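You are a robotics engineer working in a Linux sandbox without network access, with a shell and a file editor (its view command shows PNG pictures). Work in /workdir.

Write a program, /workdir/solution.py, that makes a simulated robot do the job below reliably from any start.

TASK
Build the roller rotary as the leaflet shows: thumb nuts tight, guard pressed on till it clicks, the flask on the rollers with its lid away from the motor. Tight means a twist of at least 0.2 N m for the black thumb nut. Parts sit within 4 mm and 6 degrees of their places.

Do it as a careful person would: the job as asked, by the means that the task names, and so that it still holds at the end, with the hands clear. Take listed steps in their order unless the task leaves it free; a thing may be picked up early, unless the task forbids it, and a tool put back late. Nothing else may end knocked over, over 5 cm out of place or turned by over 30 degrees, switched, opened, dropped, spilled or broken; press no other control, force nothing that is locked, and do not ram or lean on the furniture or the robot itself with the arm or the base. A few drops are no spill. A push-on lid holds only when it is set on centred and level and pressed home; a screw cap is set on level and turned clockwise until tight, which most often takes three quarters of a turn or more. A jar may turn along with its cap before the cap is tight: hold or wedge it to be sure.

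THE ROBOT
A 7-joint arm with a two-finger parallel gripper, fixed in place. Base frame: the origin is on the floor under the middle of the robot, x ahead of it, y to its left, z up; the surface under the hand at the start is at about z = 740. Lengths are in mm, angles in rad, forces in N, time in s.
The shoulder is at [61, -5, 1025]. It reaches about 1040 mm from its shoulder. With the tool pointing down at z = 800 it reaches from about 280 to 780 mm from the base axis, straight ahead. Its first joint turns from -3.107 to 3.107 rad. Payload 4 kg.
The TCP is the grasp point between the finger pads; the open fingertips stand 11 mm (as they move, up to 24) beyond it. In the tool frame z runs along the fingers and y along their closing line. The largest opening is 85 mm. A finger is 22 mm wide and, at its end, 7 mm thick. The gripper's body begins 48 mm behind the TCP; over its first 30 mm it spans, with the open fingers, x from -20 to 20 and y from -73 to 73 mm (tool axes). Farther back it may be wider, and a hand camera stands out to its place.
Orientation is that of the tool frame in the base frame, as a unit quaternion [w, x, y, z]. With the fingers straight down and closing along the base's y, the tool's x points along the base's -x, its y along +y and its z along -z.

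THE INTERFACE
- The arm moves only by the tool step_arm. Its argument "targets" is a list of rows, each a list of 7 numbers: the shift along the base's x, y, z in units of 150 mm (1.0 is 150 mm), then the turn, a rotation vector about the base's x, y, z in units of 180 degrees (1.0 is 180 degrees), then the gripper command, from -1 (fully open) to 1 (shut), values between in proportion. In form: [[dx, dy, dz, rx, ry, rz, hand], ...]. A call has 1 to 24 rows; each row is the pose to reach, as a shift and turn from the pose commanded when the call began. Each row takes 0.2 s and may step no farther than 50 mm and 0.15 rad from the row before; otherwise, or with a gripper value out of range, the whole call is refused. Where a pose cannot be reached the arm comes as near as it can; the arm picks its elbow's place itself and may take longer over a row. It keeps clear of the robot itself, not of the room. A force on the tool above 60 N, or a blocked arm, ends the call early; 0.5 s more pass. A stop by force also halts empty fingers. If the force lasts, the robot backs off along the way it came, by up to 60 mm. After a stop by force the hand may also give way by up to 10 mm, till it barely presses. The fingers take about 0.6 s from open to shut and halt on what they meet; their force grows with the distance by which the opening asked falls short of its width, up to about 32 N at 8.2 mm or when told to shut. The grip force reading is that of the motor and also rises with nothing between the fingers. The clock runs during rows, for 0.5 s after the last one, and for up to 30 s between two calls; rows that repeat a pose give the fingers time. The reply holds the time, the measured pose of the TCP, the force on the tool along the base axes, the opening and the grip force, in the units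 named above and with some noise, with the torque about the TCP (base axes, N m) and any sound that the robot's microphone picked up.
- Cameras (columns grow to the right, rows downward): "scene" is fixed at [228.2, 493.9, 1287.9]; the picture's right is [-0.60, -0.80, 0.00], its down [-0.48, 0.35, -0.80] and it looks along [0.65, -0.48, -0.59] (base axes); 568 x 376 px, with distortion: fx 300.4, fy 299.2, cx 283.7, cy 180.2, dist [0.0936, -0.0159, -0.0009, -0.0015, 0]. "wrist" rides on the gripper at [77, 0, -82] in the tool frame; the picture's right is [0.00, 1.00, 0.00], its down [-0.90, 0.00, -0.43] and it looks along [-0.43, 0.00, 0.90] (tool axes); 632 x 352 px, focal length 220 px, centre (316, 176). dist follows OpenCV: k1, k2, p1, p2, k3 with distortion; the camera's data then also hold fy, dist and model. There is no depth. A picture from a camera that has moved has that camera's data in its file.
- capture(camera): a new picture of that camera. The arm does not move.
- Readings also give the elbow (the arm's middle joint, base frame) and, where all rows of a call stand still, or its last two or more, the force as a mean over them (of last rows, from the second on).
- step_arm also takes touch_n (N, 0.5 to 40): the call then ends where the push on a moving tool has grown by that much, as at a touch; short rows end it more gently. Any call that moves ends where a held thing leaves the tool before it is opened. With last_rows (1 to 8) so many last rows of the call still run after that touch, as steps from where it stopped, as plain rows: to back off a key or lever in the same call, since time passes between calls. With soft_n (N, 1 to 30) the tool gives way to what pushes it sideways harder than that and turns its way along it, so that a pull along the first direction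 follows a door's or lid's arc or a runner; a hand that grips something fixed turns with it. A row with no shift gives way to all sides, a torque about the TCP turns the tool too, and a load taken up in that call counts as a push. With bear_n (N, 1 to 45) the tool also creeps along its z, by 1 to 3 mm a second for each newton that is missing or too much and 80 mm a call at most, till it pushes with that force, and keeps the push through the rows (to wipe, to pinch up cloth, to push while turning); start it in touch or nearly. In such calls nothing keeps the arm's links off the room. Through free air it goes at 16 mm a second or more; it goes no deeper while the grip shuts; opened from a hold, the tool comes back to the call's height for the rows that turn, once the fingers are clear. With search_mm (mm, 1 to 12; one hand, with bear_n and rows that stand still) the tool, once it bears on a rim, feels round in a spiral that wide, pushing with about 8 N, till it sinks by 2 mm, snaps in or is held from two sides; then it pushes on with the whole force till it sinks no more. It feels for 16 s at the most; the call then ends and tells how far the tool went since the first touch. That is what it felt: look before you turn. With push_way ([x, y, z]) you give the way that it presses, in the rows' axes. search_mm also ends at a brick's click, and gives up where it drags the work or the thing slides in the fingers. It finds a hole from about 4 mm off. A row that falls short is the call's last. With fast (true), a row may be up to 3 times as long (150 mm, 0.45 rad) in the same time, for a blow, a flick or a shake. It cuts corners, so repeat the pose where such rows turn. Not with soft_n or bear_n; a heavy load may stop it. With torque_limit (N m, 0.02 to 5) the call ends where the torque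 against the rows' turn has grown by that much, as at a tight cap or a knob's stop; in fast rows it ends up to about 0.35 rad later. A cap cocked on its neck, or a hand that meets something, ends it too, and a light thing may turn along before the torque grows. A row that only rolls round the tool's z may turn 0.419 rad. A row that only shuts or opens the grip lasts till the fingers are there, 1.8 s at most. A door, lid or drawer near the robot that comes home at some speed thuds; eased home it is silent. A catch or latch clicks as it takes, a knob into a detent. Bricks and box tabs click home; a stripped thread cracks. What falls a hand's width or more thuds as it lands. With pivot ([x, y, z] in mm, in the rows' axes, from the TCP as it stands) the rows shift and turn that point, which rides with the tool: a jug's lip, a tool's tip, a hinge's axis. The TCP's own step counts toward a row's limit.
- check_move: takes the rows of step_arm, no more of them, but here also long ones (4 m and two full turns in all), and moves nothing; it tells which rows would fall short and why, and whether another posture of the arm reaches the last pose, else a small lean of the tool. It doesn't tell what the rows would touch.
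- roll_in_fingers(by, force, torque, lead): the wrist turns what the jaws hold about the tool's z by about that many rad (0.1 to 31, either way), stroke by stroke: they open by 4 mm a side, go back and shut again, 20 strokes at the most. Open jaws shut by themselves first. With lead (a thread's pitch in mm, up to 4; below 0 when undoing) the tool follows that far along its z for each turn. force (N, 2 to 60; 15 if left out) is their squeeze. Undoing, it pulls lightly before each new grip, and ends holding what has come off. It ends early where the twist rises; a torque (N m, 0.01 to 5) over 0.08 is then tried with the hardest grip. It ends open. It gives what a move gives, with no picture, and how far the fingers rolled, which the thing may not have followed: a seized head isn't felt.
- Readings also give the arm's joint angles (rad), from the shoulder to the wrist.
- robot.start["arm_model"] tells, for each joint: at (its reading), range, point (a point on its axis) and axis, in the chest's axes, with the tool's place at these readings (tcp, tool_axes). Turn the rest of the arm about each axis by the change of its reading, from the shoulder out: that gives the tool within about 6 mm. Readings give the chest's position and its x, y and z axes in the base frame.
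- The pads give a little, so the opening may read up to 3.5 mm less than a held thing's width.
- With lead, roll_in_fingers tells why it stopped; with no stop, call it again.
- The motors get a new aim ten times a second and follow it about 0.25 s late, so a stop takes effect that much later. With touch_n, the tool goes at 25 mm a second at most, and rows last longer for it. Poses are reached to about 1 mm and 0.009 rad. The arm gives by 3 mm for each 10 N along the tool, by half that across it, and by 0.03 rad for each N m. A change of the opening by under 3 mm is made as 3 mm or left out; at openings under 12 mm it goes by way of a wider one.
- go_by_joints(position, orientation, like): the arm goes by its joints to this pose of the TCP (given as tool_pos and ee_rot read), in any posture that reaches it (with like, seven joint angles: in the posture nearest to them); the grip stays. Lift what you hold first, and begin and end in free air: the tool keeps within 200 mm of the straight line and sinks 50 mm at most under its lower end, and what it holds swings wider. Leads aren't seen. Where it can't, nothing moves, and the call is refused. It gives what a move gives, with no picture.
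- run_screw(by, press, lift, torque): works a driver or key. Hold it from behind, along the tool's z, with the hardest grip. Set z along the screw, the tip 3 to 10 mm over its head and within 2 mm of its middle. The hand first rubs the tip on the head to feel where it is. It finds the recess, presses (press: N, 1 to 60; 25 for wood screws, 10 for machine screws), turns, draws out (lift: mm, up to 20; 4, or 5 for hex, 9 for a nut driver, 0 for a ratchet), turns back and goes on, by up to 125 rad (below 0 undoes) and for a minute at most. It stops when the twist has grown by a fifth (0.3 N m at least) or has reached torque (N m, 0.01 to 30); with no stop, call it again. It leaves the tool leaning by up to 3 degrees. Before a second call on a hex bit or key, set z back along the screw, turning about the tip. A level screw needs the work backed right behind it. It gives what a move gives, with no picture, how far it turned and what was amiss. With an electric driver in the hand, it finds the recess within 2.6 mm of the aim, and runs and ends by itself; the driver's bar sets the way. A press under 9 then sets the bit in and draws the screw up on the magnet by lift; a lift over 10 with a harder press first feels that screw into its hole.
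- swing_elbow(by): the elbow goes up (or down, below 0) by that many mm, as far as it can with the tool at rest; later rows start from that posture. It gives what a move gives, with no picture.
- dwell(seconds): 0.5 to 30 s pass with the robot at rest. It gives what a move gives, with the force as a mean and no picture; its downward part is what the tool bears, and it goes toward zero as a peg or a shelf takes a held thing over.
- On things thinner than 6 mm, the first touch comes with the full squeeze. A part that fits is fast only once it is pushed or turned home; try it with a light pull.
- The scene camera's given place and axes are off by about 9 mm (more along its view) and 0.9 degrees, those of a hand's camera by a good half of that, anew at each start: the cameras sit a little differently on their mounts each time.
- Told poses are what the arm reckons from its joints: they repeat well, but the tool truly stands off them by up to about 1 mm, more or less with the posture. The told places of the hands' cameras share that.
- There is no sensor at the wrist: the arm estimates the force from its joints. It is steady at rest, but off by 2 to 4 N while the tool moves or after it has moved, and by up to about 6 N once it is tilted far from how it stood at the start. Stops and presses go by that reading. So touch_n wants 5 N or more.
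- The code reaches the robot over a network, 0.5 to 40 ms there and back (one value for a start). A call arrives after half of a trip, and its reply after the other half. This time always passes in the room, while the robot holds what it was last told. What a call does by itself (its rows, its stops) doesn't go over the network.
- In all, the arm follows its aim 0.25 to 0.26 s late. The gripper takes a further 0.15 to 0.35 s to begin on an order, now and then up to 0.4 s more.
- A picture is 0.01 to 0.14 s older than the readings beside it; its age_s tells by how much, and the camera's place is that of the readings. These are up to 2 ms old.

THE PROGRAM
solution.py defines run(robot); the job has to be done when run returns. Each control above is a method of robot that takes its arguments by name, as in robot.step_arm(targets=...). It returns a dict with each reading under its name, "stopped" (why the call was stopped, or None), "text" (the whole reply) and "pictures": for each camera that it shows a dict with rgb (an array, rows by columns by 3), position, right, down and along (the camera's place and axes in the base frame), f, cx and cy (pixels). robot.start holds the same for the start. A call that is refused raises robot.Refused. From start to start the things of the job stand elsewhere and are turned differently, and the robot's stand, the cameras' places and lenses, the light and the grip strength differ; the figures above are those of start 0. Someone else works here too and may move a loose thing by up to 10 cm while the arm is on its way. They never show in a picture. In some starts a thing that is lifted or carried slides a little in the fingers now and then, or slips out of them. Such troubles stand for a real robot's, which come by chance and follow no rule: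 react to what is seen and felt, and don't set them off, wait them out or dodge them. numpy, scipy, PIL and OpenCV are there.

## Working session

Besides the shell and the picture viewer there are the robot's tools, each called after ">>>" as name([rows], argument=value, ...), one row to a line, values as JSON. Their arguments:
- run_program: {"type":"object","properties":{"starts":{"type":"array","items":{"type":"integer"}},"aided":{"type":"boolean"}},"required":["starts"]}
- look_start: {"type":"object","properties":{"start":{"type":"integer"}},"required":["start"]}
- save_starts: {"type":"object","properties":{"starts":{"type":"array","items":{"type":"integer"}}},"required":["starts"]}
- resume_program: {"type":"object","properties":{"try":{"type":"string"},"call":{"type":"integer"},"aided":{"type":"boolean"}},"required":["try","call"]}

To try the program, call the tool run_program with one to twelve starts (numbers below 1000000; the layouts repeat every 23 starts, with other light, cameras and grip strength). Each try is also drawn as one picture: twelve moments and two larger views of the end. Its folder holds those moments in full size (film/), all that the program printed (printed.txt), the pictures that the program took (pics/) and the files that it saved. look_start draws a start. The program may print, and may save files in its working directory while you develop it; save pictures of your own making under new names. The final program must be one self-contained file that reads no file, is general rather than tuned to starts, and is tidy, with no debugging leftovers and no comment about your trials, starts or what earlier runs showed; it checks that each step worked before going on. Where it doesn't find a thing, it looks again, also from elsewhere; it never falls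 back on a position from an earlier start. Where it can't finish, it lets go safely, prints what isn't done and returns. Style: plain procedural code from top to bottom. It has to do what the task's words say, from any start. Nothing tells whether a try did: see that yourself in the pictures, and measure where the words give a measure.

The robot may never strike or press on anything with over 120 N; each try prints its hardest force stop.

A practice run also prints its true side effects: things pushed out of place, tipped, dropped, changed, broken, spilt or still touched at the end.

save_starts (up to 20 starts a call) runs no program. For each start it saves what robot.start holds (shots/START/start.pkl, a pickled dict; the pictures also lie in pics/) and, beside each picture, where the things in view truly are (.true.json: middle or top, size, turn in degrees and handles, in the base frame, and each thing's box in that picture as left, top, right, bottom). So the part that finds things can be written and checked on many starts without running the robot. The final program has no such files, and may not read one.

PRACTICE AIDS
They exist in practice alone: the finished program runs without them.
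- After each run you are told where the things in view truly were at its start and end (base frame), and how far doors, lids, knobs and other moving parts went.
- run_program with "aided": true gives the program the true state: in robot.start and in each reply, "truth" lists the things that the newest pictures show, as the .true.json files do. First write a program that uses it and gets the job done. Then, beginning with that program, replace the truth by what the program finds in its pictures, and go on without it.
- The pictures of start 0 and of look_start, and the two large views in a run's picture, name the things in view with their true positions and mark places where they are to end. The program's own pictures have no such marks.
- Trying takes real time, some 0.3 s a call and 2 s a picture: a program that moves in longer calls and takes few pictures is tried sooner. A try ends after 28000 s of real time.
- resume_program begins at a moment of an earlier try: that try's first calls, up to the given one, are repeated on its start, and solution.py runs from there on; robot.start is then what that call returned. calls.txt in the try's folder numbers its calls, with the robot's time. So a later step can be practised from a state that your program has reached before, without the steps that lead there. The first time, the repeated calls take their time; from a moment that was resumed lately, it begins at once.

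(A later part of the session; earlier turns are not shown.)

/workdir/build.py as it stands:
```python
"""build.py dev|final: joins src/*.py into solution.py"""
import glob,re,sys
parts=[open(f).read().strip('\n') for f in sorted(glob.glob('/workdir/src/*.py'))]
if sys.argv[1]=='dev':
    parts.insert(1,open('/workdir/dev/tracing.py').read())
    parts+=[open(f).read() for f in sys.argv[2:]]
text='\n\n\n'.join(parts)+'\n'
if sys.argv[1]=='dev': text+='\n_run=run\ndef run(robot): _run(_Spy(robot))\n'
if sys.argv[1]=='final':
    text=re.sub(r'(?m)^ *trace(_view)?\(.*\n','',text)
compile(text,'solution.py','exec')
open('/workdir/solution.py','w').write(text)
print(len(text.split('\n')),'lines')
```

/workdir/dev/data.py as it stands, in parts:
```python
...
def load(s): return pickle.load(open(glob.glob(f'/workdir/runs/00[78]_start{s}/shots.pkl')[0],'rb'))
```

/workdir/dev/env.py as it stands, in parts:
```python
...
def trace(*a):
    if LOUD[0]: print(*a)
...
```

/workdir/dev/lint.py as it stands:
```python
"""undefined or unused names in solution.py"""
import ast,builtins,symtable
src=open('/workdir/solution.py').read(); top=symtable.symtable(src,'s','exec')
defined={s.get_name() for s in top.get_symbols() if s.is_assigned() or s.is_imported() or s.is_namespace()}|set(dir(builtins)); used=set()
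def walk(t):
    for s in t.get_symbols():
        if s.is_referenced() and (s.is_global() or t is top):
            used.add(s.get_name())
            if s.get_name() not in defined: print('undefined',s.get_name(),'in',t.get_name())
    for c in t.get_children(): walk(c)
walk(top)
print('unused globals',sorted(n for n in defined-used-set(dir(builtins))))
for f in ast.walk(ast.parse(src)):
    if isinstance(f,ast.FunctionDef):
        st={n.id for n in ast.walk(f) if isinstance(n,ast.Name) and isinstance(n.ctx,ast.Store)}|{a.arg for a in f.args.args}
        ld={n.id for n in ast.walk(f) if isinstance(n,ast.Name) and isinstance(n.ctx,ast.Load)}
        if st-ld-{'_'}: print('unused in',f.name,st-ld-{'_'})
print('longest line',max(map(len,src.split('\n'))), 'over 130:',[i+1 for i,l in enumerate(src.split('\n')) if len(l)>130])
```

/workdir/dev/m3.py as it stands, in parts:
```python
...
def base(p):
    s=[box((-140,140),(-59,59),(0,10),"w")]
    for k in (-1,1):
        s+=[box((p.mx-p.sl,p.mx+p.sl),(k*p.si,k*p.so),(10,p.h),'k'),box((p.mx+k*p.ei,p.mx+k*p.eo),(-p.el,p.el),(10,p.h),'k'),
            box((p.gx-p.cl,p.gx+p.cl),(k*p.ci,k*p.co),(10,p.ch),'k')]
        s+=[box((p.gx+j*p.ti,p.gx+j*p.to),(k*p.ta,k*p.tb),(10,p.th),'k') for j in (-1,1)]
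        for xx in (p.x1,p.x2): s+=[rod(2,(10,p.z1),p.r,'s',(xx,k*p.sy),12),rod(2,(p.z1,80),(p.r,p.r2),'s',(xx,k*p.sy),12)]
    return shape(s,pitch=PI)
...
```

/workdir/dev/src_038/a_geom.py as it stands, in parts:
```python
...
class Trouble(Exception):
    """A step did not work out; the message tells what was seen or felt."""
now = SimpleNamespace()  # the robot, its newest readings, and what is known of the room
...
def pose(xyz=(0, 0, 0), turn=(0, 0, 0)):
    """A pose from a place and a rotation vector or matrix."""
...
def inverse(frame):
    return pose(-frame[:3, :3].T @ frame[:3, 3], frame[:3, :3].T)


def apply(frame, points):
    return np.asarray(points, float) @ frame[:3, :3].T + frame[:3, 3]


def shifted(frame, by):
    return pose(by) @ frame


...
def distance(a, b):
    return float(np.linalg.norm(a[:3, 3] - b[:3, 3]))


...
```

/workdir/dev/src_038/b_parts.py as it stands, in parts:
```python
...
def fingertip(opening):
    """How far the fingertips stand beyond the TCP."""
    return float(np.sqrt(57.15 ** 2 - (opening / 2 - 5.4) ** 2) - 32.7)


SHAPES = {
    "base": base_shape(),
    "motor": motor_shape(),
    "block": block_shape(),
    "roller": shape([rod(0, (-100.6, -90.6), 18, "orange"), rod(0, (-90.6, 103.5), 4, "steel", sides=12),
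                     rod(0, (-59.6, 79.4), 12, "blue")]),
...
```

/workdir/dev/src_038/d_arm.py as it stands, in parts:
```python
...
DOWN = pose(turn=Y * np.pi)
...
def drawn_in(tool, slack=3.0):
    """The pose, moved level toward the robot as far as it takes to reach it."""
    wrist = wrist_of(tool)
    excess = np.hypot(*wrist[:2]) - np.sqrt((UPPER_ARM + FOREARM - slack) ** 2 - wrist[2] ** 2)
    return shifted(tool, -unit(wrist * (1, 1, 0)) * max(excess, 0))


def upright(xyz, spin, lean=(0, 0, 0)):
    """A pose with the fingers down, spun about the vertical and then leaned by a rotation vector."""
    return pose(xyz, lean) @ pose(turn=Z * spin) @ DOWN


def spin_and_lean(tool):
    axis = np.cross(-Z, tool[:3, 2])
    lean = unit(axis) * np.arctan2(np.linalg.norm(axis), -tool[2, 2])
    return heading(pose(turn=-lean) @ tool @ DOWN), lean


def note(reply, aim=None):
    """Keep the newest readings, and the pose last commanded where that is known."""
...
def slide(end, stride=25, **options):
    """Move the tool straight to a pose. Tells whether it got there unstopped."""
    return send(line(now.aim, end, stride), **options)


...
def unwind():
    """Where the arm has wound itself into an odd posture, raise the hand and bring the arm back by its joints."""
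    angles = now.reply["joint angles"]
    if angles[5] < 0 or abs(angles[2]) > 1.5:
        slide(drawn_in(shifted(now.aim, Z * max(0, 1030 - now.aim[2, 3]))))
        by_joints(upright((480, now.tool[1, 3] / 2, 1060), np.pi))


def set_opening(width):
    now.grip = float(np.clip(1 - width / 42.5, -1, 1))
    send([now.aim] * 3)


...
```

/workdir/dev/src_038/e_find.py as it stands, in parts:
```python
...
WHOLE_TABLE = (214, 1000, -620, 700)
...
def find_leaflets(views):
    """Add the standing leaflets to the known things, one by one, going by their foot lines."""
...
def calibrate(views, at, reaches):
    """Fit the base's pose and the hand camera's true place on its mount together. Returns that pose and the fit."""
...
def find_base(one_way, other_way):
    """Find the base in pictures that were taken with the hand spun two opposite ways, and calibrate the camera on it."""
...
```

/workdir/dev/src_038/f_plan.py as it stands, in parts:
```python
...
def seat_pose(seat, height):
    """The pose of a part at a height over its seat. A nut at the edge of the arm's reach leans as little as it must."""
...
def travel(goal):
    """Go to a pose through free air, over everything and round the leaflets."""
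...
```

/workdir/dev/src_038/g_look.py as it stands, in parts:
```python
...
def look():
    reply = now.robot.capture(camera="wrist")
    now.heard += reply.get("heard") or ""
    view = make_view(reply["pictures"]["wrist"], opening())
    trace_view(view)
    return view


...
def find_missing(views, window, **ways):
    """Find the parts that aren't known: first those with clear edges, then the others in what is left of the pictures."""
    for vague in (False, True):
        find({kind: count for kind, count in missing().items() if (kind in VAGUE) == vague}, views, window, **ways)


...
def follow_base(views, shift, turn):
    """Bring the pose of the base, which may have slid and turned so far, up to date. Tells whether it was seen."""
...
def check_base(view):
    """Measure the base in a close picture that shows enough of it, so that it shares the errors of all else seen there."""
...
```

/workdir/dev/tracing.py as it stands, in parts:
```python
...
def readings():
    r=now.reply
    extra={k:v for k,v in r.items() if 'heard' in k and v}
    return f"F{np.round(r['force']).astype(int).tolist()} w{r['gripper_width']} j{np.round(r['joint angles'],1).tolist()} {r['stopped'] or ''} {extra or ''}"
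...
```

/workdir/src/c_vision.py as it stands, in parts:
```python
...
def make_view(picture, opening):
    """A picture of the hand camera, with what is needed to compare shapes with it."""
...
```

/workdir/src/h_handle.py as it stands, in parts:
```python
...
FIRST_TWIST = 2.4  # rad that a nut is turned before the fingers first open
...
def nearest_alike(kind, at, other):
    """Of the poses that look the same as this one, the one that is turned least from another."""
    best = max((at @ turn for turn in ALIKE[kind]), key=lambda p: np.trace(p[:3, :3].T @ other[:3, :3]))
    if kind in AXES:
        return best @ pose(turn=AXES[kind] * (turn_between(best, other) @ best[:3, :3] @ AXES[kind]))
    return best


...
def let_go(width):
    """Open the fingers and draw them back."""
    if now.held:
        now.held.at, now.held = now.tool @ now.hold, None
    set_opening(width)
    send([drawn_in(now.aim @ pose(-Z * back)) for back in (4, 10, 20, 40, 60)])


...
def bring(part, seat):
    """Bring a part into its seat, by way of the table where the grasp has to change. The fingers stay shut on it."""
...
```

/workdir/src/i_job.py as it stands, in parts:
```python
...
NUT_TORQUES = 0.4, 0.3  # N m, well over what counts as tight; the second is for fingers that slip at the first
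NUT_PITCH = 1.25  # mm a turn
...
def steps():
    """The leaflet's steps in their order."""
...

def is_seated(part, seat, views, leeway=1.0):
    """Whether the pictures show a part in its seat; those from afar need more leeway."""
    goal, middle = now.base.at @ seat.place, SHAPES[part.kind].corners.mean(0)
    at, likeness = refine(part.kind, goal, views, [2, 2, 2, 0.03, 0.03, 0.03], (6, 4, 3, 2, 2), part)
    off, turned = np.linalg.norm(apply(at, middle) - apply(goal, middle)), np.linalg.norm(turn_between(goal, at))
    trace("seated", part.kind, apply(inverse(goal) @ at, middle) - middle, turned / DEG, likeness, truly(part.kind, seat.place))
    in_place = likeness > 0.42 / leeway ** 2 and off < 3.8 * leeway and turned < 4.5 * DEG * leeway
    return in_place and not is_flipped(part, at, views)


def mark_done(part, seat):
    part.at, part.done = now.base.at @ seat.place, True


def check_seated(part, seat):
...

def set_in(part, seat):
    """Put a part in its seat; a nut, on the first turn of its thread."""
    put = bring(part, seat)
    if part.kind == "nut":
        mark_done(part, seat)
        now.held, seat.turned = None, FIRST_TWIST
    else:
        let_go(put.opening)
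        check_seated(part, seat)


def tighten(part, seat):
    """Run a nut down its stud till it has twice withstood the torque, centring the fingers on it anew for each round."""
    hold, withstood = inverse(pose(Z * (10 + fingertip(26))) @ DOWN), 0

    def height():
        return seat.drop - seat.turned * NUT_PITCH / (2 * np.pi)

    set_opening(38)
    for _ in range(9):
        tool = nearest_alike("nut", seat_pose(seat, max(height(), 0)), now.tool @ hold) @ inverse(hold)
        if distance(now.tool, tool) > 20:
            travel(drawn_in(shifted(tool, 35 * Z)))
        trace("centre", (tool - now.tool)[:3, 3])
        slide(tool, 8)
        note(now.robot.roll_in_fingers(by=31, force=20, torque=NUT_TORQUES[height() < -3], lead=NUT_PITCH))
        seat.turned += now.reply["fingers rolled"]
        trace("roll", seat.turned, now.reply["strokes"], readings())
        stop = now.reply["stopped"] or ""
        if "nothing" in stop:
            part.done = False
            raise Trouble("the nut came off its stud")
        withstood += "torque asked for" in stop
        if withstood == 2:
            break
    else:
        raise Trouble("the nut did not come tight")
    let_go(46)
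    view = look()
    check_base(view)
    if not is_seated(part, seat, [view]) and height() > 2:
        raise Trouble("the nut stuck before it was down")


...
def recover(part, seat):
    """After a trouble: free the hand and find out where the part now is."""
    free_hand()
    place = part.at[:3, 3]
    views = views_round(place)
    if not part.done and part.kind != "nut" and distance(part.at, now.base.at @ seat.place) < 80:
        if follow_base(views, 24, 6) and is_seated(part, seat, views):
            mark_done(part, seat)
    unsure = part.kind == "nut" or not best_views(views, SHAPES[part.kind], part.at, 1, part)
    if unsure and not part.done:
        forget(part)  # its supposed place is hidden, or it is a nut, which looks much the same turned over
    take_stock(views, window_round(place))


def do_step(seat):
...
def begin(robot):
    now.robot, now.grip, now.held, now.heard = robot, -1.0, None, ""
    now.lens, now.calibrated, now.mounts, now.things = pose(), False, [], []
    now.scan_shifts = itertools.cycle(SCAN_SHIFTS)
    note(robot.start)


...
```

>>> resume_program(try="046_start253", call=166, aided=true)

```text
start 253: the program ran to its end; ended at 471 s after 13 calls; force stops 0; side effects: none; picture: runs/048_start253/film.png
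truly, at the start (base frame, mm): rotary base middle [619.0, 123.0, 780.0], turned -93.0 degrees; drive motor middle [613.0, -324.0, 761.0], turned -94.0 degrees; bearing block middle [436.0, 124.0, 765.0], turned -175.0 degrees; keeper bar middle [482.0, -166.0, 745.0], turned 124.0 degrees; bearing block middle [366.0, -236.0, 765.0], turned -155.0 degrees; keeper bar middle [735.0, -75.0, 745.0], turned -93.0 degrees; blue roller middle [629.0, 408.0, 765.0], turned -90.0 degrees; blue roller middle [691.0, 407.0, 765.0], turned -90.0 degrees; steel flask middle [875.0, 395.0, 767.0], turned -127.0 degrees; black thumb nut middle [724.0, 163.0, 750.0], turned 65.0 degrees; black thumb nut middle [356.0, -55.0, 750.0], turned 136.0 degrees; black thumb nut middle [432.0, -9.0, 750.0], turned -34.0 degrees; black thumb nut middle [490.0, 193.0, 750.0], turned -140.0 degrees; wheel guard middle [641.0, -171.0, 751.0], turned 76.0 degrees
truly, at the end (base frame, mm): rotary base middle [619.0, 123.0, 780.0], turned -93.0 degrees; drive motor middle [625.0, 220.0, 773.0], turned -93.0 degrees; bearing block middle [623.0, 169.0, 777.0], turned 177.0 degrees; keeper bar middle [612.0, 5.0, 807.0], turned 177.0 degrees; bearing block middle [613.0, 6.0, 777.0], turned 176.0 degrees; keeper bar middle [622.0, 170.0, 807.0], turned -3.0 degrees; blue roller middle [598.0, 98.0, 793.0], turned -93.0 degrees; blue roller middle [639.0, 95.0, 793.0], turned -94.0 degrees; steel flask middle [875.0, 395.0, 767.0], turned -127.0 degrees; black thumb nut middle [724.0, 163.0, 750.0], turned 65.0 degrees; black thumb nut middle [356.0, -55.0, 750.0], turned 136.0 degrees; black thumb nut middle [579.0, 172.0, 822.0], turned -47.0 degrees; black thumb nut middle [490.0, 193.0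, 750.0], turned -140.0 degrees; wheel guard middle [641.0, -171.0, 751.0], turned 76.0 degrees; roller rest middle [698.0, 406.0, 749.0], turned -90.0 degrees; rotary leaflet middle [866.0, 103.0, 873.0], turned -90.0 degrees
truly, parts that move: brown gift box left lid wing turns from 90 (shut) to 0 (open) degrees: 0 at the start, 0 to 0 on the way, 0 at the end; brown gift box lid flap turns from 90 (shut) to 0 (open) degrees: 0 at the start, 0 to 0 on the way, 0 at the end; brown gift box lid turns from 90 (shut) to 0 (open) degrees: 0 at the start, 0 to 0 on the way, 0 at the end
start [579.2 171.2 853.3] [-0.31 -0.15  0.  ] F[-1, -2, 1] w38.4 j[0.7, 0.8, 0.6, 1.4, -0.5, 1.1, -2.2]  
   [('base', [619.0, 123.0, 780.0], -93.0, 0), (' nut', [579.0, 172.0, 829.0], -163.0, 0)]
[579.1 172.  852.5] [-0.12  0.34  0.  ] 13.439 5 F[-2, -1, 1] w38.4 j[0.7, 0.9, 0.8, 1.4, -0.6, 1.1, -2.9]  
   [('base', [619.0, 123.0, 780.0], -93.0, 0), (' nut', [579.0, 172.0, 827.0], 145.0, 0)]
[580.  171.7 849.8] [ 0.34  0.01 -0.  ] 12.566 5 F[-2, -1, 1] w38.4 j[0.7, 0.8, 0.8, 1.4, -0.6, 1.1, -2.9]  
   [('base', [619.0, 123.0, 780.0], -93.0, 0), (' nut', [579.0, 172.0, 824.0], 142.0, 0)]
[578.9 171.5 846.4] [ 0.04  0.16 -0.  ] 8.762 5 F[-1, 0, 1] w38.0 j[0.6, 0.8, 0.5, 1.4, -0.4, 1.0, -2.0] the twist at the wrist rose to the torque asked for 
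   [('base', [619.0, 123.0, 780.0], -93.0, 0), (' nut', [579.0, 172.0, 822.0], -42.0, 0)]
[578.8 171.5 846.4] [ 0.1   0.05 -0.  ] 0.017 2 F[-2, 1, 2] w38.4 j[0.6, 0.8, 0.5, 1.4, -0.4, 1.0, -2.1] the twist at the wrist rose to the torque asked for 
   [('base', [619.0, 123.0, 780.0], -93.0, 0), (' nut', [579.0, 172.0, 822.0], -47.0, 0)]
```

```bash
cd /workdir && cat > dev/exp_n1.py <<'E'
def run(robot):
    begin(robot)
    print(robot.start['text'][:700])
    r=robot.capture(camera="wrist")
    print('  ',[(x['name'][-4:],x['centre'],x['yaw'],x['tilt']) for x in r['truth'] if x['name']=='rotary base' or 'nut' in x['name'] and x['centre'][2]>800], spin_and_lean(now.tool))
E
python build.py dev dev/exp_n1.py
```

```text
1812 lines
```

>>> resume_program(try="046_start253", call=171, aided=true)

```text
start 253: the program ran to its end; ended at 478 s after 1 calls; force stops 0; side effects: none; picture: runs/049_start253/film.png
truly, at the start (base frame, mm): rotary base middle [619.0, 123.0, 780.0], turned -93.0 degrees; drive motor middle [613.0, -324.0, 761.0], turned -94.0 degrees; bearing block middle [436.0, 124.0, 765.0], turned -175.0 degrees; keeper bar middle [482.0, -166.0, 745.0], turned 124.0 degrees; bearing block middle [366.0, -236.0, 765.0], turned -155.0 degrees; keeper bar middle [735.0, -75.0, 745.0], turned -93.0 degrees; blue roller middle [629.0, 408.0, 765.0], turned -90.0 degrees; blue roller middle [691.0, 407.0, 765.0], turned -90.0 degrees; steel flask middle [875.0, 395.0, 767.0], turned -127.0 degrees; black thumb nut middle [724.0, 163.0, 750.0], turned 65.0 degrees; black thumb nut middle [356.0, -55.0, 750.0], turned 136.0 degrees; black thumb nut middle [432.0, -9.0, 750.0], turned -34.0 degrees; black thumb nut middle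 [490.0, 193.0, 750.0], turned -140.0 degrees; wheel guard middle [641.0, -171.0, 751.0], turned 76.0 degrees
truly, at the end (base frame, mm): rotary base middle [619.0, 123.0, 780.0], turned -93.0 degrees; drive motor middle [625.0, 220.0, 773.0], turned -93.0 degrees; bearing block middle [623.0, 169.0, 777.0], turned 177.0 degrees; keeper bar middle [612.0, 5.0, 807.0], turned 177.0 degrees; bearing block middle [613.0, 6.0, 777.0], turned 176.0 degrees; keeper bar middle [622.0, 170.0, 807.0], turned -3.0 degrees; blue roller middle [598.0, 98.0, 793.0], turned -93.0 degrees; blue roller middle [639.0, 95.0, 793.0], turned -94.0 degrees; steel flask middle [875.0, 395.0, 767.0], turned -127.0 degrees; black thumb nut middle [724.0, 163.0, 750.0], turned 65.0 degrees; black thumb nut middle [356.0, -55.0, 750.0], turned 136.0 degrees; black thumb nut middle [579.0, 172.0, 822.0], turned -48.0 degrees; black thumb nut middle [490.0, 193.0, 750.0], turned -140.0 degrees; wheel guard middle [641.0, -171.0, 751.0], turned 76.0 degrees; roller rest middle [698.0, 406.0, 749.0], turned -90.0 degrees; rotary leaflet middle [866.0, 103.0, 873.0], turned -90.0 degrees
t: 478.1
tool_pos: [578.9, 172.2, 847.0]
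ee_rot: [0.0, 0.23, 0.973, 0.0]
force: [-1.4, -2.2, 0.8]
mean force: [-1.4, -2.2, 0.72]
wrist_torque: [0.48, -0.21, 0.07]
gripper_width: 38.4
finger_force: 0.0
joint angles: [0.951, 1.333, 1.689, 1.447, -1.347, 1.716, -3.081]
elbow: [308.0, 326.9, 1117.8]
chest position: [0.0, 0.1, 1024.9]
chest axes: [[1.0, 0.0, 0.0], [0.0, 1.0, 0.0], [0.0, 0.0, 1.0]]
fingers rolled: 7.33
strokes: 6
   [('base', [619.0, 123.0, 780.0], -93.0, 0), (' nut', [579.0, 172.0, 822.0], -48.0, 0)] (-0.46424307124808667, array([ 0., -0.,  0.]))
```

>>> resume_program(try="046_start253", call=173, aided=true)

```text
start 253: the program ran to its end; ended at 497 s after 1 calls; force stops 0; side effects: none; picture: runs/050_start253/film.png
truly, at the start (base frame, mm): rotary base middle [619.0, 123.0, 780.0], turned -93.0 degrees; drive motor middle [613.0, -324.0, 761.0], turned -94.0 degrees; bearing block middle [436.0, 124.0, 765.0], turned -175.0 degrees; keeper bar middle [482.0, -166.0, 745.0], turned 124.0 degrees; bearing block middle [366.0, -236.0, 765.0], turned -155.0 degrees; keeper bar middle [735.0, -75.0, 745.0], turned -93.0 degrees; blue roller middle [629.0, 408.0, 765.0], turned -90.0 degrees; blue roller middle [691.0, 407.0, 765.0], turned -90.0 degrees; steel flask middle [875.0, 395.0, 767.0], turned -127.0 degrees; black thumb nut middle [724.0, 163.0, 750.0], turned 65.0 degrees; black thumb nut middle [356.0, -55.0, 750.0], turned 136.0 degrees; black thumb nut middle [432.0, -9.0, 750.0], turned -34.0 degrees; black thumb nut middle [490.0, 193.0, 750.0], turned -140.0 degrees; wheel guard middle [641.0, -171.0, 751.0], turned 76.0 degrees
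truly, at the end (base frame, mm): rotary base middle [632.0, 117.0, 780.0], turned -95.0 degrees; drive motor middle [641.0, 214.0, 773.0], turned -94.0 degrees; bearing block middle [637.0, 164.0, 777.0], turned 175.0 degrees; keeper bar middle [622.0, 1.0, 807.0], turned 175.0 degrees; bearing block middle [622.0, 1.0, 777.0], turned 175.0 degrees; keeper bar middle [636.0, 165.0, 807.0], turned -5.0 degrees; blue roller middle [609.0, 94.0, 793.0], turned -95.0 degrees; blue roller middle [652.0, 89.0, 793.0], turned -95.0 degrees; steel flask middle [875.0, 395.0, 767.0], turned -127.0 degrees; black thumb nut middle [724.0, 163.0, 750.0], turned 65.0 degrees; black thumb nut middle [356.0, -55.0, 750.0], turned 136.0 degrees; black thumb nut middle [593.0, 168.0, 822.0], turned -50.0 degrees; black thumb nut middle [490.0, 193.0, 750.0], turned -140.0 degrees; wheel guard middle [641.0, -171.0, 751.0], turned 76.0 degrees; roller rest middle [698.0, 406.0, 749.0], turned -90.0 degrees; rotary leaflet middle [866.0, 103.0, 873.0], turned -90.0 degrees
t: 496.6
tool_pos: [572.0, 178.3, 838.9]
ee_rot: [-0.002, 0.973, -0.231, -0.006]
force: [-0.9, -0.5, 1.2]
mean force: [-0.97, -0.48, 1.16]
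wrist_torque: [0.18, 0.19, 0.11]
gripper_width: 0.0
finger_force: 34.5
joint angles: [0.953, 1.162, 1.412, 1.463, -1.145, 1.482, -0.01]
elbow: [294.0, 310.9, 1185.8]
chest position: [0.0, 0.1, 1024.9]
chest axes: [[1.0, 0.0, 0.0], [0.0, 1.0, 0.0], [0.0, 0.0, 1.0]]
fingers rolled: 0.0
strokes: 0
stopped: the grip shut on nothing
   [('base', [632.0, 117.0, 780.0], -95.0, 0), (' nut', [593.0, 168.0, 822.0], -50.0, 0)] (2.6754033085313838, array([ 0.01,  0.01, -0.  ]))
```

```bash
cd /workdir && cp dev/final_046.py solution.py && cat > dev/rolls.py <<'E'
import glob,re,sys
import numpy as np
np.set_printoptions(suppress=True,precision=2,linewidth=170)
R=[]
for f in sorted(glob.glob(sys.argv[1])):
    j=None; t=0; last=2.4
    for l in open(f):
        m=re.search(r' j(\[.*?\])',l)
        if m:
            q=eval(m[1]); tt=int(l[1:].split('|')[0])
            if '] roll' in l:
                a=l.split(); tot=float(a[2]); d=tot-last if tot>=last else tot-2.4; last=tot
                R.append((j[2],j[6],q[2],q[6],d,int(a[3]),tt-t,'torque' in l))
            j=q; t=tt
R=np.array(R); print(len(R))
for lo in np.arange(-3.2,3.2,.4):
    k=(R[:,1]>=lo)&(R[:,1]<lo+.4)
    if k.any():
        d=np.abs(R[k,2])-np.abs(R[k,0]); f=k&(R[:,7]==0)
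        print(f'j7 {lo:4.1f} n{k.sum():4d} dj3 mean{d.mean():5.2f} max{d.max():5.2f} |j3|max{np.abs(R[k,2]).max():4.1f} j7 after',np.percentile(R[k,3],[0,50,100]),'per stroke',np.percentile(R[f,4]/R[f,5],[0,50,100]) if f.any() else '')
print(R[np.argsort(-np.abs(R[:,2]))[:14]])
E
python dev/rolls.py '/workdir/runs/0[2-4]*/log.txt'
```

```text
529
j7 -3.2 n 118 dj3 mean-0.23 max 1.10 |j3|max 2.1 j7 after [-3.1  -2.75 -0.3 ] per stroke [1.64 2.62 2.62]
j7 -2.8 n 149 dj3 mean-0.26 max 0.10 |j3|max 0.8 j7 after [-2.9 -1.2  1.6] per stroke [1.07 2.62 2.65]
j7 -2.4 n  89 dj3 mean 0.07 max 0.40 |j3|max 0.9 j7 after [-3.  -2.8  1.4] per stroke [0.74 2.68 2.73]
j7 -2.0 n  62 dj3 mean 0.12 max 0.40 |j3|max 1.0 j7 after [-3.1 -2.9  0.9] per stroke [2.69 2.72 2.79]
j7 -1.6 n   6 dj3 mean-0.15 max 0.00 |j3|max 0.4 j7 after [-1.4  -0.55  1.4 ] per stroke 
j7 -1.2 n   6 dj3 mean 0.12 max 0.70 |j3|max 1.0 j7 after [-3.1 -1.3  0.6] per stroke [1.28 1.38 1.48]
j7 -0.8 n  41 dj3 mean 0.01 max 0.40 |j3|max 0.5 j7 after [-2.  -0.6  0.2] per stroke [0.39 0.39 0.39]
j7 -0.4 n  42 dj3 mean 0.04 max 0.40 |j3|max 0.5 j7 after [-1.7 -0.4  1.4] per stroke [1.31 1.31 1.31]
j7 -0.0 n   3 dj3 mean 0.03 max 0.30 |j3|max 0.3 j7 after [-1.6 -0.3 -0.1] per stroke 
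j7  0.4 n  12 dj3 mean-0.03 max 0.00 |j3|max 0.1 j7 after [-0.5  0.5  0.6] per stroke 
j7  1.6 n   1 dj3 mean-0.50 max-0.50 |j3|max 0.0 j7 after [-0.2 -0.2 -0.2] per stroke 
[[ 1.   -3.    2.1  -3.1  10.48  6.   66.    0.  ]
 [ 2.   -3.1   1.1  -3.1   9.09  5.   59.    0.  ]
 [ 0.7  -1.9   1.   -3.   13.79  5.   61.    0.  ]
 [ 1.   -3.    1.   -3.   12.56  5.   59.    0.  ]
 [ 0.7  -1.9   1.   -2.9  13.79  5.   60.    0.  ]
 [ 1.   -2.9   1.   -2.9  15.71  6.   72.    0.  ]
 [ 0.7  -1.9   1.   -3.   13.79  5.   61.    0.  ]
 [ 1.   -3.1   1.   -3.1  15.71  6.   74.    0.  ]
 [ 1.   -2.9   1.   -2.9  12.56  5.   60.    0.  ]
 [ 0.7  -1.8   1.   -2.9  13.79  5.   60.    0.  ]
 [ 0.7  -1.9   1.   -3.1  13.96  5.   60.    0.  ]
 [ 0.7  -2.    1.   -3.1  13.79  5.   60.    0.  ]
 [ 1.   -3.    1.   -3.   15.71  6.   74.    0.  ]
 [ 0.3  -0.9   1.   -3.1  11.87  8.   72.    0.  ]]
```

```bash
cd /workdir && cp -r src dev/src_046 && python - <<'E'
f='src/i_job.py'; s=open(f).read()
def rep(a,b):
    global s
    assert s.count(a)==1,a
    s=s.replace(a,b)
rep('''def is_seated(part, seat, views, leeway=1.0):
    """Whether the pictures show a part in its seat; those from afar need more leeway."""
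    goal, middle = now.base.at @ seat.place, SHAPES[part.kind].corners.mean(0)''',
'''def is_seated(part, seat, views, leeway=1.0, height=0.0):
    """Whether the pictures show a part in its seat, or at a height over it; those from afar need more leeway."""
    goal, middle = now.base.at @ seat.place @ pose(Z * height), SHAPES[part.kind].corners.mean(0)''')
rep('''def mark_done(part, seat):
    part.at, part.done = now.base.at @ seat.place, True''',
'''def mark_done(part, seat, height=0.0):
    """Count a part to the rotary from now on; a nut may still stand at a height on its stud."""
    part.at, part.done, seat.height = now.base.at @ seat.place, True, height''')
a=s.index('def set_in('); b=s.index('        stop = now.reply["stopped"] or ""')
s=s[:a]+'''def set_in(part, seat):
    """Put a part in its seat; a nut, on the first turn of its thread. A nut found on its stud is not pulled at."""
    *aside, height = apply(inverse(now.base.at @ seat.place) @ part.at, 10 * Z) - 10 * Z
    if part.kind != "nut":
        let_go(bring(part, seat).opening)
        check_seated(part, seat)
    elif np.hypot(*aside) < 6:
        mark_done(part, seat, np.clip(height, 0, seat.drop))
    else:
        bring(part, seat)
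        mark_done(part, seat, seat.drop - FIRST_TWIST * NUT_PITCH / (2 * np.pi))
        now.held = None


def tighten(part, seat):
    """Run a nut down its stud till it has twice withstood the torque, centring the fingers on it anew for each round."""
    hold, withstood = inverse(pose(Z * (10 + fingertip(26))) @ DOWN), 0
    set_opening(38)
    for _ in range(9):
        if abs(now.reply["joint angles"][2]) > 1.1:  # the strokes have swung the elbow far out: begin anew from above
            let_go(38)
            check_base(look())
        afar = distance(now.tool, part.at) > 60
        near = upright((0, 0, 0), np.pi) if afar else now.tool
        tool = nearest_alike("nut", seat_pose(seat, max(seat.height, 0)), near @ hold) @ inverse(hold)
        if afar:
            travel(drawn_in(shifted(tool, 35 * Z)))
        trace("centre", (tool - now.tool)[:3, 3])
        slide(tool, 8)
        note(now.robot.roll_in_fingers(by=31, force=20, torque=NUT_TORQUES[int(seat.height < -3)], lead=NUT_PITCH))
        seat.height -= now.reply["fingers rolled"] * NUT_PITCH / (2 * np.pi)
        trace("roll", seat.height, now.reply["strokes"], readings())
'''+s[b:]
rep('raise Trouble("the nut came off its stud")','raise Trouble("the fingers lost the nut")')
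rep('and height() > 2:','and seat.height > 2:')
rep('''    if not part.done and part.kind != "nut" and distance(part.at, now.base.at @ seat.place) < 80:
        if follow_base(views, 24, 6) and is_seated(part, seat, views):
            mark_done(part, seat)
''','''    if not part.done and distance(part.at, now.base.at @ seat.place) < 90 and follow_base(views, 24, 6):
        for height in (0, 4, 8) if part.kind == "nut" else (0,):
            if not part.done and is_seated(part, seat, views, height=height):
                mark_done(part, seat, height)
''')
open(f,'w').write(s)
E
grep -n "turned" src/*.py | grep -v '"""' | cut -c1-140
python - <<'E'
import glob,re
import numpy as np
A=[]
for f in sorted(glob.glob('/workdir/runs/0[2-4]*/log.txt')):
    L=[l for l in open(f) if 'seated' in l]
    if len(L)>20 and 'flask' in L[-1]: A+=[float(l.split(']')[2].split()[1]) for l in L[-13:] if 'seated nut' in l]
print(len(A),np.percentile(A,[0,1,5,25,50]))
E
cat > dev/exp_n2.py <<'E'
import json,glob
def replay_survey(robot,run):
    begin(robot); look(); mount=now.mount.copy(); here=now.tool
    def pic(f):
        d=json.load(open(f[:-3]+'json')); d['rgb']=cv2.imread(f)[...,::-1]
        now.tool=pose(d['position'],Rotation.from_matrix(np.array([d['right'],d['down'],d['along']]).T).as_matrix())@inverse(mount)
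        return make_view(d,85)
    F=sorted(glob.glob(f'/workdir/runs/{run}/pics/*_wrist.png'))[1:14]
    V=[pic(f) for f in F[:10]]
    at=find_base(V[:5],V[5:]); now.base=SimpleNamespace(kind='base',at=at,done=True); now.things.append(now.base)
    find_leaflets(V); find_missing(V,WHOLE_TABLE)
    now.base.at,now.lens,_=calibrate(V+[pic(f) for f in F[10:]],at,(4,3,2,2)); now.tool=here
def run(robot):
    replay_survey(robot,'046_start253'); seats=steps()
    for s in seats[:7]:
        s.part=[t for t in now.things if t.kind==s.kind and not t.done][0]; mark_done(s.part,s)
    s=seats[7]; s.part=min((t for t in now.things if t.kind=='nut'),key=lambda t:np.hypot(*(t.at[:2,3]-(432,-9)))); mark_done(s.part,s,0.3)
    now.grip=1-now.reply['gripper_width']/42.5
    if now.reply['gripper_width']<5:
        s.part.done=False; recover(s.part,s); print('done',s.part.done,s.height)
    do_step(s)
E
python build.py dev dev/exp_n2.py
```

```text
src/e_find.py:121:        turned, score = nudged(at, body, np.r_[0, 0, 0, Z * turn]), np.zeros(len(shifts))
src/e_find.py:123:            field = sample(edges, project(view, apply(back @ turned, points) + (shifts @ back[:3, :3].T)[:, None]))
src/e_find.py:125:        best = max(best, (score.max(), shifted(turned, shifts[score.argmax()])), key=lambda b: b[0])
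src/h_handle.py:3:FIRST_TWIST = 2.4  # rad that a nut is turned before the fingers first open
src/i_job.py:38:    off, turned = np.linalg.norm(apply(at, middle) - apply(goal, middle)), np.linalg.norm(turn_between(goal, at))
src/i_job.py:39:    trace("seated", part.kind, apply(inverse(goal) @ at, middle) - middle, turned / DEG, likeness, truly(part.kind, seat.pla
src/i_job.py:40:    in_place = likeness > 0.42 / leeway ** 2 and off < 3.8 * leeway and turned < 4.5 * DEG * leeway
src/i_job.py:140:        forget(part)  # its supposed place is hidden, or it is a nut, which looks much the same turned over
124 [0.55  0.59  0.62  0.69  0.825]
1834 lines
```

>>> resume_program(try="046_start253", call=171)

```text
start 253: the program ran to its end; ended at 567 s after 15 calls; force stops 0; side effects: none; picture: runs/051_start253/film.png
truly, at the start (base frame, mm): rotary base middle [619.0, 123.0, 780.0], turned -93.0 degrees; drive motor middle [613.0, -324.0, 761.0], turned -94.0 degrees; bearing block middle [436.0, 124.0, 765.0], turned -175.0 degrees; keeper bar middle [482.0, -166.0, 745.0], turned 124.0 degrees; bearing block middle [366.0, -236.0, 765.0], turned -155.0 degrees; keeper bar middle [735.0, -75.0, 745.0], turned -93.0 degrees; blue roller middle [629.0, 408.0, 765.0], turned -90.0 degrees; blue roller middle [691.0, 407.0, 765.0], turned -90.0 degrees; steel flask middle [875.0, 395.0, 767.0], turned -127.0 degrees; black thumb nut middle [724.0, 163.0, 750.0], turned 65.0 degrees; black thumb nut middle [356.0, -55.0, 750.0], turned 136.0 degrees; black thumb nut middle [432.0, -9.0, 750.0], turned -34.0 degrees; black thumb nut middle [490.0, 193.0, 750.0], turned -140.0 degrees; wheel guard middle [641.0, -171.0, 751.0], turned 76.0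 degrees
truly, at the end (base frame, mm): rotary base middle [619.0, 123.0, 780.0], turned -93.0 degrees; drive motor middle [625.0, 220.0, 773.0], turned -93.0 degrees; bearing block middle [623.0, 169.0, 777.0], turned 177.0 degrees; keeper bar middle [612.0, 5.0, 807.0], turned 177.0 degrees; bearing block middle [613.0, 6.0, 777.0], turned 176.0 degrees; keeper bar middle [622.0, 170.0, 807.0], turned -3.0 degrees; blue roller middle [598.0, 98.0, 793.0], turned -93.0 degrees; blue roller middle [639.0, 95.0, 793.0], turned -94.0 degrees; steel flask middle [875.0, 395.0, 767.0], turned -127.0 degrees; black thumb nut middle [724.0, 163.0, 750.0], turned 65.0 degrees; black thumb nut middle [356.0, -55.0, 750.0], turned 136.0 degrees; black thumb nut middle [579.0, 172.0, 822.0], turned -49.0 degrees; black thumb nut middle [490.0, 193.0, 750.0], turned -140.0 degrees; wheel guard middle [641.0, -171.0, 751.0], turned 76.0 degrees; rotary leaflet middle [866.0, 103.0, 873.0], turned -90.0 degrees; roller rest middle [698.0, 406.0, 749.0], turned -90.0 degrees
```

>>> resume_program(try="046_start253", call=173)

```text
start 253: the program ran to its end; ended at 595 s after 19 calls; force stops 0; side effects: none; picture: runs/052_start253/film.png
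truly, at the start (base frame, mm): rotary base middle [619.0, 123.0, 780.0], turned -93.0 degrees; drive motor middle [613.0, -324.0, 761.0], turned -94.0 degrees; bearing block middle [436.0, 124.0, 765.0], turned -175.0 degrees; keeper bar middle [482.0, -166.0, 745.0], turned 124.0 degrees; bearing block middle [366.0, -236.0, 765.0], turned -155.0 degrees; keeper bar middle [735.0, -75.0, 745.0], turned -93.0 degrees; blue roller middle [629.0, 408.0, 765.0], turned -90.0 degrees; blue roller middle [691.0, 407.0, 765.0], turned -90.0 degrees; steel flask middle [875.0, 395.0, 767.0], turned -127.0 degrees; black thumb nut middle [724.0, 163.0, 750.0], turned 65.0 degrees; black thumb nut middle [356.0, -55.0, 750.0], turned 136.0 degrees; black thumb nut middle [432.0, -9.0, 750.0], turned -34.0 degrees; black thumb nut middle [490.0, 193.0, 750.0], turned -140.0 degrees; wheel guard middle [641.0, -171.0, 751.0], turned 76.0 degrees
truly, at the end (base frame, mm): rotary base middle [632.0, 117.0, 780.0], turned -95.0 degrees; drive motor middle [641.0, 214.0, 773.0], turned -94.0 degrees; bearing block middle [637.0, 164.0, 777.0], turned 175.0 degrees; keeper bar middle [622.0, 1.0, 807.0], turned 175.0 degrees; bearing block middle [622.0, 1.0, 777.0], turned 175.0 degrees; keeper bar middle [636.0, 164.0, 807.0], turned -5.0 degrees; blue roller middle [609.0, 94.0, 793.0], turned -95.0 degrees; blue roller middle [652.0, 89.0, 793.0], turned -95.0 degrees; steel flask middle [875.0, 395.0, 767.0], turned -127.0 degrees; black thumb nut middle [724.0, 163.0, 750.0], turned 65.0 degrees; black thumb nut middle [356.0, -55.0, 750.0], turned 136.0 degrees; black thumb nut middle [593.0, 168.0, 822.0], turned -51.0 degrees; black thumb nut middle [490.0, 193.0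, 750.0], turned -140.0 degrees; wheel guard middle [641.0, -171.0, 751.0], turned 76.0 degrees; rotary leaflet middle [866.0, 103.0, 873.0], turned -90.0 degrees; roller rest middle [698.0, 406.0, 749.0], turned -90.0 degrees
done True 0
```

```bash
cd /workdir && for r in 051 052; do grep -v 'admit\| view ' runs/${r}_start253/log.txt | grep -v ' send ' | cut -c1-190; echo; done; grep ' send ' runs/051_start253/log.txt | cut -c1-150; sed -n '/^def set_in/,/^def press_home/p' src/i_job.py | tail -22
```

```text
[512|159] base [-0.04  0.03  0.05] 0.04 0.56
[522|163] travel 0 0 0
[524|165] centre [  0.26   0.46 -35.06]
[538|191] roll 0.29 2 F[-1, -2, 2] w38.4 j[0.3, 0.7, 0.0, 1.4, -0.0, 1.0, -0.4] the twist at the wrist rose to the torque asked for 
[538|191] centre [0.76 0.06 0.14]
[564|243] roll 0.10 4 F[-1, 0, 1] w38.4 j[0.5, 0.8, 0.3, 1.4, -0.2, 1.0, -1.3] the twist at the wrist rose to the torque asked for 
[567|245] base [-0.38 -0.52 -0.5 ] -0.07 0.76
[567|245] seated nut [-0.39 -0.18 -1.33] 0.13 0.86 

[530|117] travel 0 0 0
[537|120] travel 0 0 0
[545|124] base [12.79 -5.15 -0.18] -1.66 0.74
[545|124] seated nut [-0.03  0.04 -1.17] 0.08 0.74 
[545|124] stock [('nut', [491.0, 193.0, 740.0]), ('nut', [724.0, 163.0, 739.0]), ('guard', [634.0, -204.0, 751.0]), ('nut', [356.0, -56.0, 740.0]), ('flask', [875.0, 395.0, 767.0]), ('rest',
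[547|125] travel 0 0 0
[551|127] centre [ -0.22  -0.26 -34.96]
[564|150] roll -0.01 2 F[-2, -1, 1] w38.4 j[0.4, 0.8, 0.1, 1.4, -0.1, 1.0, -0.4] the twist at the wrist rose to the torque asked for 
[564|150] centre [ 0.38  0.04 -0.66]
[592|200] roll -0.64 4 F[-1, -1, 1] w38.4 j[0.4, 0.8, 0.1, 1.4, -0.1, 1.0, -0.4] the twist at the wrist rose to the torque asked for 
[595|201] base [ 0.1  -0.22 -0.15] -0.03 0.80
[595|201] seated nut [-0.02 -0.49 -1.03] 0.38 0.82 

[509|157] send 3 {} [0. 0. 0.] [0. 0. 0.] F[-2, -2, 1] w38.4 j[1.0, 1.3, 1.7, 1.4, -1.3, 1.7, -3.1]  
[510|158] send 3 {} [0. 0. 0.] [0. 0. 0.] F[-1, -2, 1] w38.4 j[1.0, 1.3, 1.7, 1.4, -1.3, 1.7, -3.1]  
[512|159] send 5 {} [-1.1 -1.4 -0.5] [ 3.43 -2.87  6.3 ] F[-1, 0, 1] w38.4 j[0.9, 1.4, 2.0, 1.4, -1.5, 2.0, -3.1]  
[513|159] send 5 {} [  -1.    -1.8 -123.4] [ 3.43 -2.87  6.3 ] F[-1, 0, 1] w38.4 j[0.9, 1.4, 2.0, 1.4, -1.5, 2.0, -3.1]  
[524|165] send 10 {} [-0.26 -0.46  0.06] [ 2. -4.  0.] F[-2, 0, 1] w38.4 j[0.3, 0.7, -0.0, 1.4, 0.0, 1.1, -0.3]  
[526|165] send 5 {} [-0.36 -0.56 -0.24] [ 2. -4.  0.] F[-2, 0, 0] w38.4 j[0.3, 0.7, -0.0, 1.4, 0.0, 1.0, -0.3]  
[539|191] send 1 {} [ 0.34  0.04 -0.24] [ 1.87 -2.12 -0.  ] F[-2, -2, 2] w38.4 j[0.3, 0.8, 0.0, 1.4, -0.0, 1.0, -0.4]  
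[566|244] send 3 {} [0. 0. 0.] [0. 0. 0.] F[-2, 0, 1] w46.4 j[0.5, 0.8, 0.3, 1.4, -0.2, 1.0, -1.3]  
[567|245] send 5 {} [-0.7  0.5 -0.1] [0. 0. 0.] F[-1, -2, 1] w46.4 j[0.5, 0.7, 0.3, 1.4, -0.2, 1.1, -1.3]  
        trace("centre", (tool - now.tool)[:3, 3])
        slide(tool, 8)
        note(now.robot.roll_in_fingers(by=31, force=20, torque=NUT_TORQUES[int(seat.height < -3)], lead=NUT_PITCH))
        seat.height -= now.reply["fingers rolled"] * NUT_PITCH / (2 * np.pi)
        trace("roll", seat.height, now.reply["strokes"], readings())
        stop = now.reply["stopped"] or ""
        if "nothing" in stop:
            part.done = False
            raise Trouble("the fingers lost the nut")
        withstood += "torque asked for" in stop
        if withstood == 2:
            break
    else:
        raise Trouble("the nut did not come tight")
    let_go(46)
    view = look()
    check_base(view)
    if not is_seated(part, seat, [view]) and seat.height > 2:
        raise Trouble("the nut stuck before it was down")


def press_home(part, seat):
```

```bash
cd /workdir && python - <<'E'
f='src/i_job.py'; s=open(f).read()
a='''        if abs(now.reply["joint angles"][2]) > 1.1:  # the strokes have swung the elbow far out: begin anew from above
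            let_go(38)
'''
b='''        angles = now.reply["joint angles"]
        if abs(angles[2]) > 1.1:  # the strokes have swung the elbow far out: wind back and begin anew from above
            slide(drawn_in(shifted(now.aim, 60 * Z) @ pose(turn=Z * 0.8 * angles[6])))
'''
assert a in s
open(f,'w').write(s.replace(a,b))
E
python build.py dev dev/exp_n2.py
```

```text
1835 lines
```

>>> resume_program(try="046_start253", call=171)

```text
start 253: the program ran to its end; ended at 551 s after 14 calls; force stops 0; side effects: none; picture: runs/053_start253/film.png
truly, at the start (base frame, mm): rotary base middle [619.0, 123.0, 780.0], turned -93.0 degrees; drive motor middle [613.0, -324.0, 761.0], turned -94.0 degrees; bearing block middle [436.0, 124.0, 765.0], turned -175.0 degrees; keeper bar middle [482.0, -166.0, 745.0], turned 124.0 degrees; bearing block middle [366.0, -236.0, 765.0], turned -155.0 degrees; keeper bar middle [735.0, -75.0, 745.0], turned -93.0 degrees; blue roller middle [629.0, 408.0, 765.0], turned -90.0 degrees; blue roller middle [691.0, 407.0, 765.0], turned -90.0 degrees; steel flask middle [875.0, 395.0, 767.0], turned -127.0 degrees; black thumb nut middle [724.0, 163.0, 750.0], turned 65.0 degrees; black thumb nut middle [356.0, -55.0, 750.0], turned 136.0 degrees; black thumb nut middle [432.0, -9.0, 750.0], turned -34.0 degrees; black thumb nut middle [490.0, 193.0, 750.0], turned -140.0 degrees; wheel guard middle [641.0, -171.0, 751.0], turned 76.0 degrees
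truly, at the end (base frame, mm): rotary base middle [619.0, 123.0, 780.0], turned -93.0 degrees; drive motor middle [625.0, 220.0, 773.0], turned -93.0 degrees; bearing block middle [623.0, 169.0, 777.0], turned 177.0 degrees; keeper bar middle [612.0, 5.0, 807.0], turned 177.0 degrees; bearing block middle [613.0, 6.0, 777.0], turned 176.0 degrees; keeper bar middle [622.0, 170.0, 807.0], turned -3.0 degrees; blue roller middle [598.0, 98.0, 793.0], turned -93.0 degrees; blue roller middle [639.0, 95.0, 793.0], turned -94.0 degrees; steel flask middle [875.0, 395.0, 767.0], turned -127.0 degrees; black thumb nut middle [724.0, 163.0, 750.0], turned 65.0 degrees; black thumb nut middle [356.0, -55.0, 750.0], turned 136.0 degrees; black thumb nut middle [579.0, 172.0, 822.0], turned -48.0 degrees; black thumb nut middle [490.0, 193.0, 750.0], turned -140.0 degrees; wheel guard middle [641.0, -171.0, 751.0], turned 76.0 degrees; rotary leaflet middle [866.0, 103.0, 873.0], turned -90.0 degrees; roller rest middle [698.0, 406.0, 749.0], turned -90.0 degrees
```

```bash
cd /workdir && grep -v 'admit\| view ' runs/053_start253/log.txt | cut -c1-160; python build.py final && python dev/lint.py
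```

```text
[509|165] send 3 {} [0. 0. 0.] [0. 0. 0.] F[-2, -2, 1] w38.4 j[1.0, 1.3, 1.7, 1.4, -1.3, 1.7, -3.1]  
[513|167] send 18 {} [-0.2 -0.4 -0.1] [-3.84 -2.29  0.52] F[-1, -2, 0] w38.4 j[0.9, 1.1, 1.5, 1.4, -1.1, 1.6, -0.7]  
[513|167] base [-0.17 -0.31 -0.3 ] -0.10 0.72
[515|168] send 5 {} [-0.3 -0.4  0.8] [-3.84 -2.29 -2.24] F[-1, 0, 0] w38.4 j[0.9, 0.9, 1.5, 1.1, -1.0, 1.8, -0.8]  
[520|170] travel 0 0 0
[522|171] send 10 {} [ 0.35 -0.61  0.76] [-2. -4.  6.] F[-2, -2, 2] w38.4 j[0.3, 0.7, -0.0, 1.4, 0.0, 1.1, -0.3]  
[522|171] centre [ -0.35   0.61 -35.76]
[524|172] send 5 {} [-0.25 -0.51 -0.44] [-2. -2.  6.] F[-2, -1, 2] w38.4 j[0.3, 0.8, -0.0, 1.4, 0.0, 1.0, -0.3]  
[536|194] roll 0.29 2 F[-1, 0, 2] w38.4 j[0.3, 0.8, 0.0, 1.4, -0.0, 1.0, -0.4] the twist at the wrist rose to the torque asked for 
[536|194] centre [ 0.05 -0.19  0.24]
[536|194] send 1 {} [-0.05  0.19 -0.24] [-0.08 -2.   -0.  ] F[-1, 0, 1] w38.4 j[0.3, 0.8, 0.0, 1.4, -0.0, 1.0, -0.4]  
[548|218] roll 0.29 2 F[-1, -1, 0] w38.4 j[0.3, 0.8, 0.0, 1.4, -0.0, 1.0, -0.4] the twist at the wrist rose to the torque asked for 
[550|219] send 3 {} [ 0.  -0.1  0. ] [0. 0. 0.] F[-1, -1, 0] w46.4 j[0.3, 0.8, 0.0, 1.4, -0.0, 1.0, -0.4]  
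[551|219] send 5 {} [-0.19 -0.13 -0.1 ] [0. 0. 0.] F[-1, -1, 0] w46.4 j[0.3, 0.7, 0.0, 1.3, -0.0, 1.1, -0.4]  
[551|220] base [-0.42 -0.22 -0.98] 0.10 0.81
[551|220] seated nut [ 0.    0.   -1.05] 0.63 0.80 
1749 lines
unused globals ['run']
longest line 128 over 130: []
```

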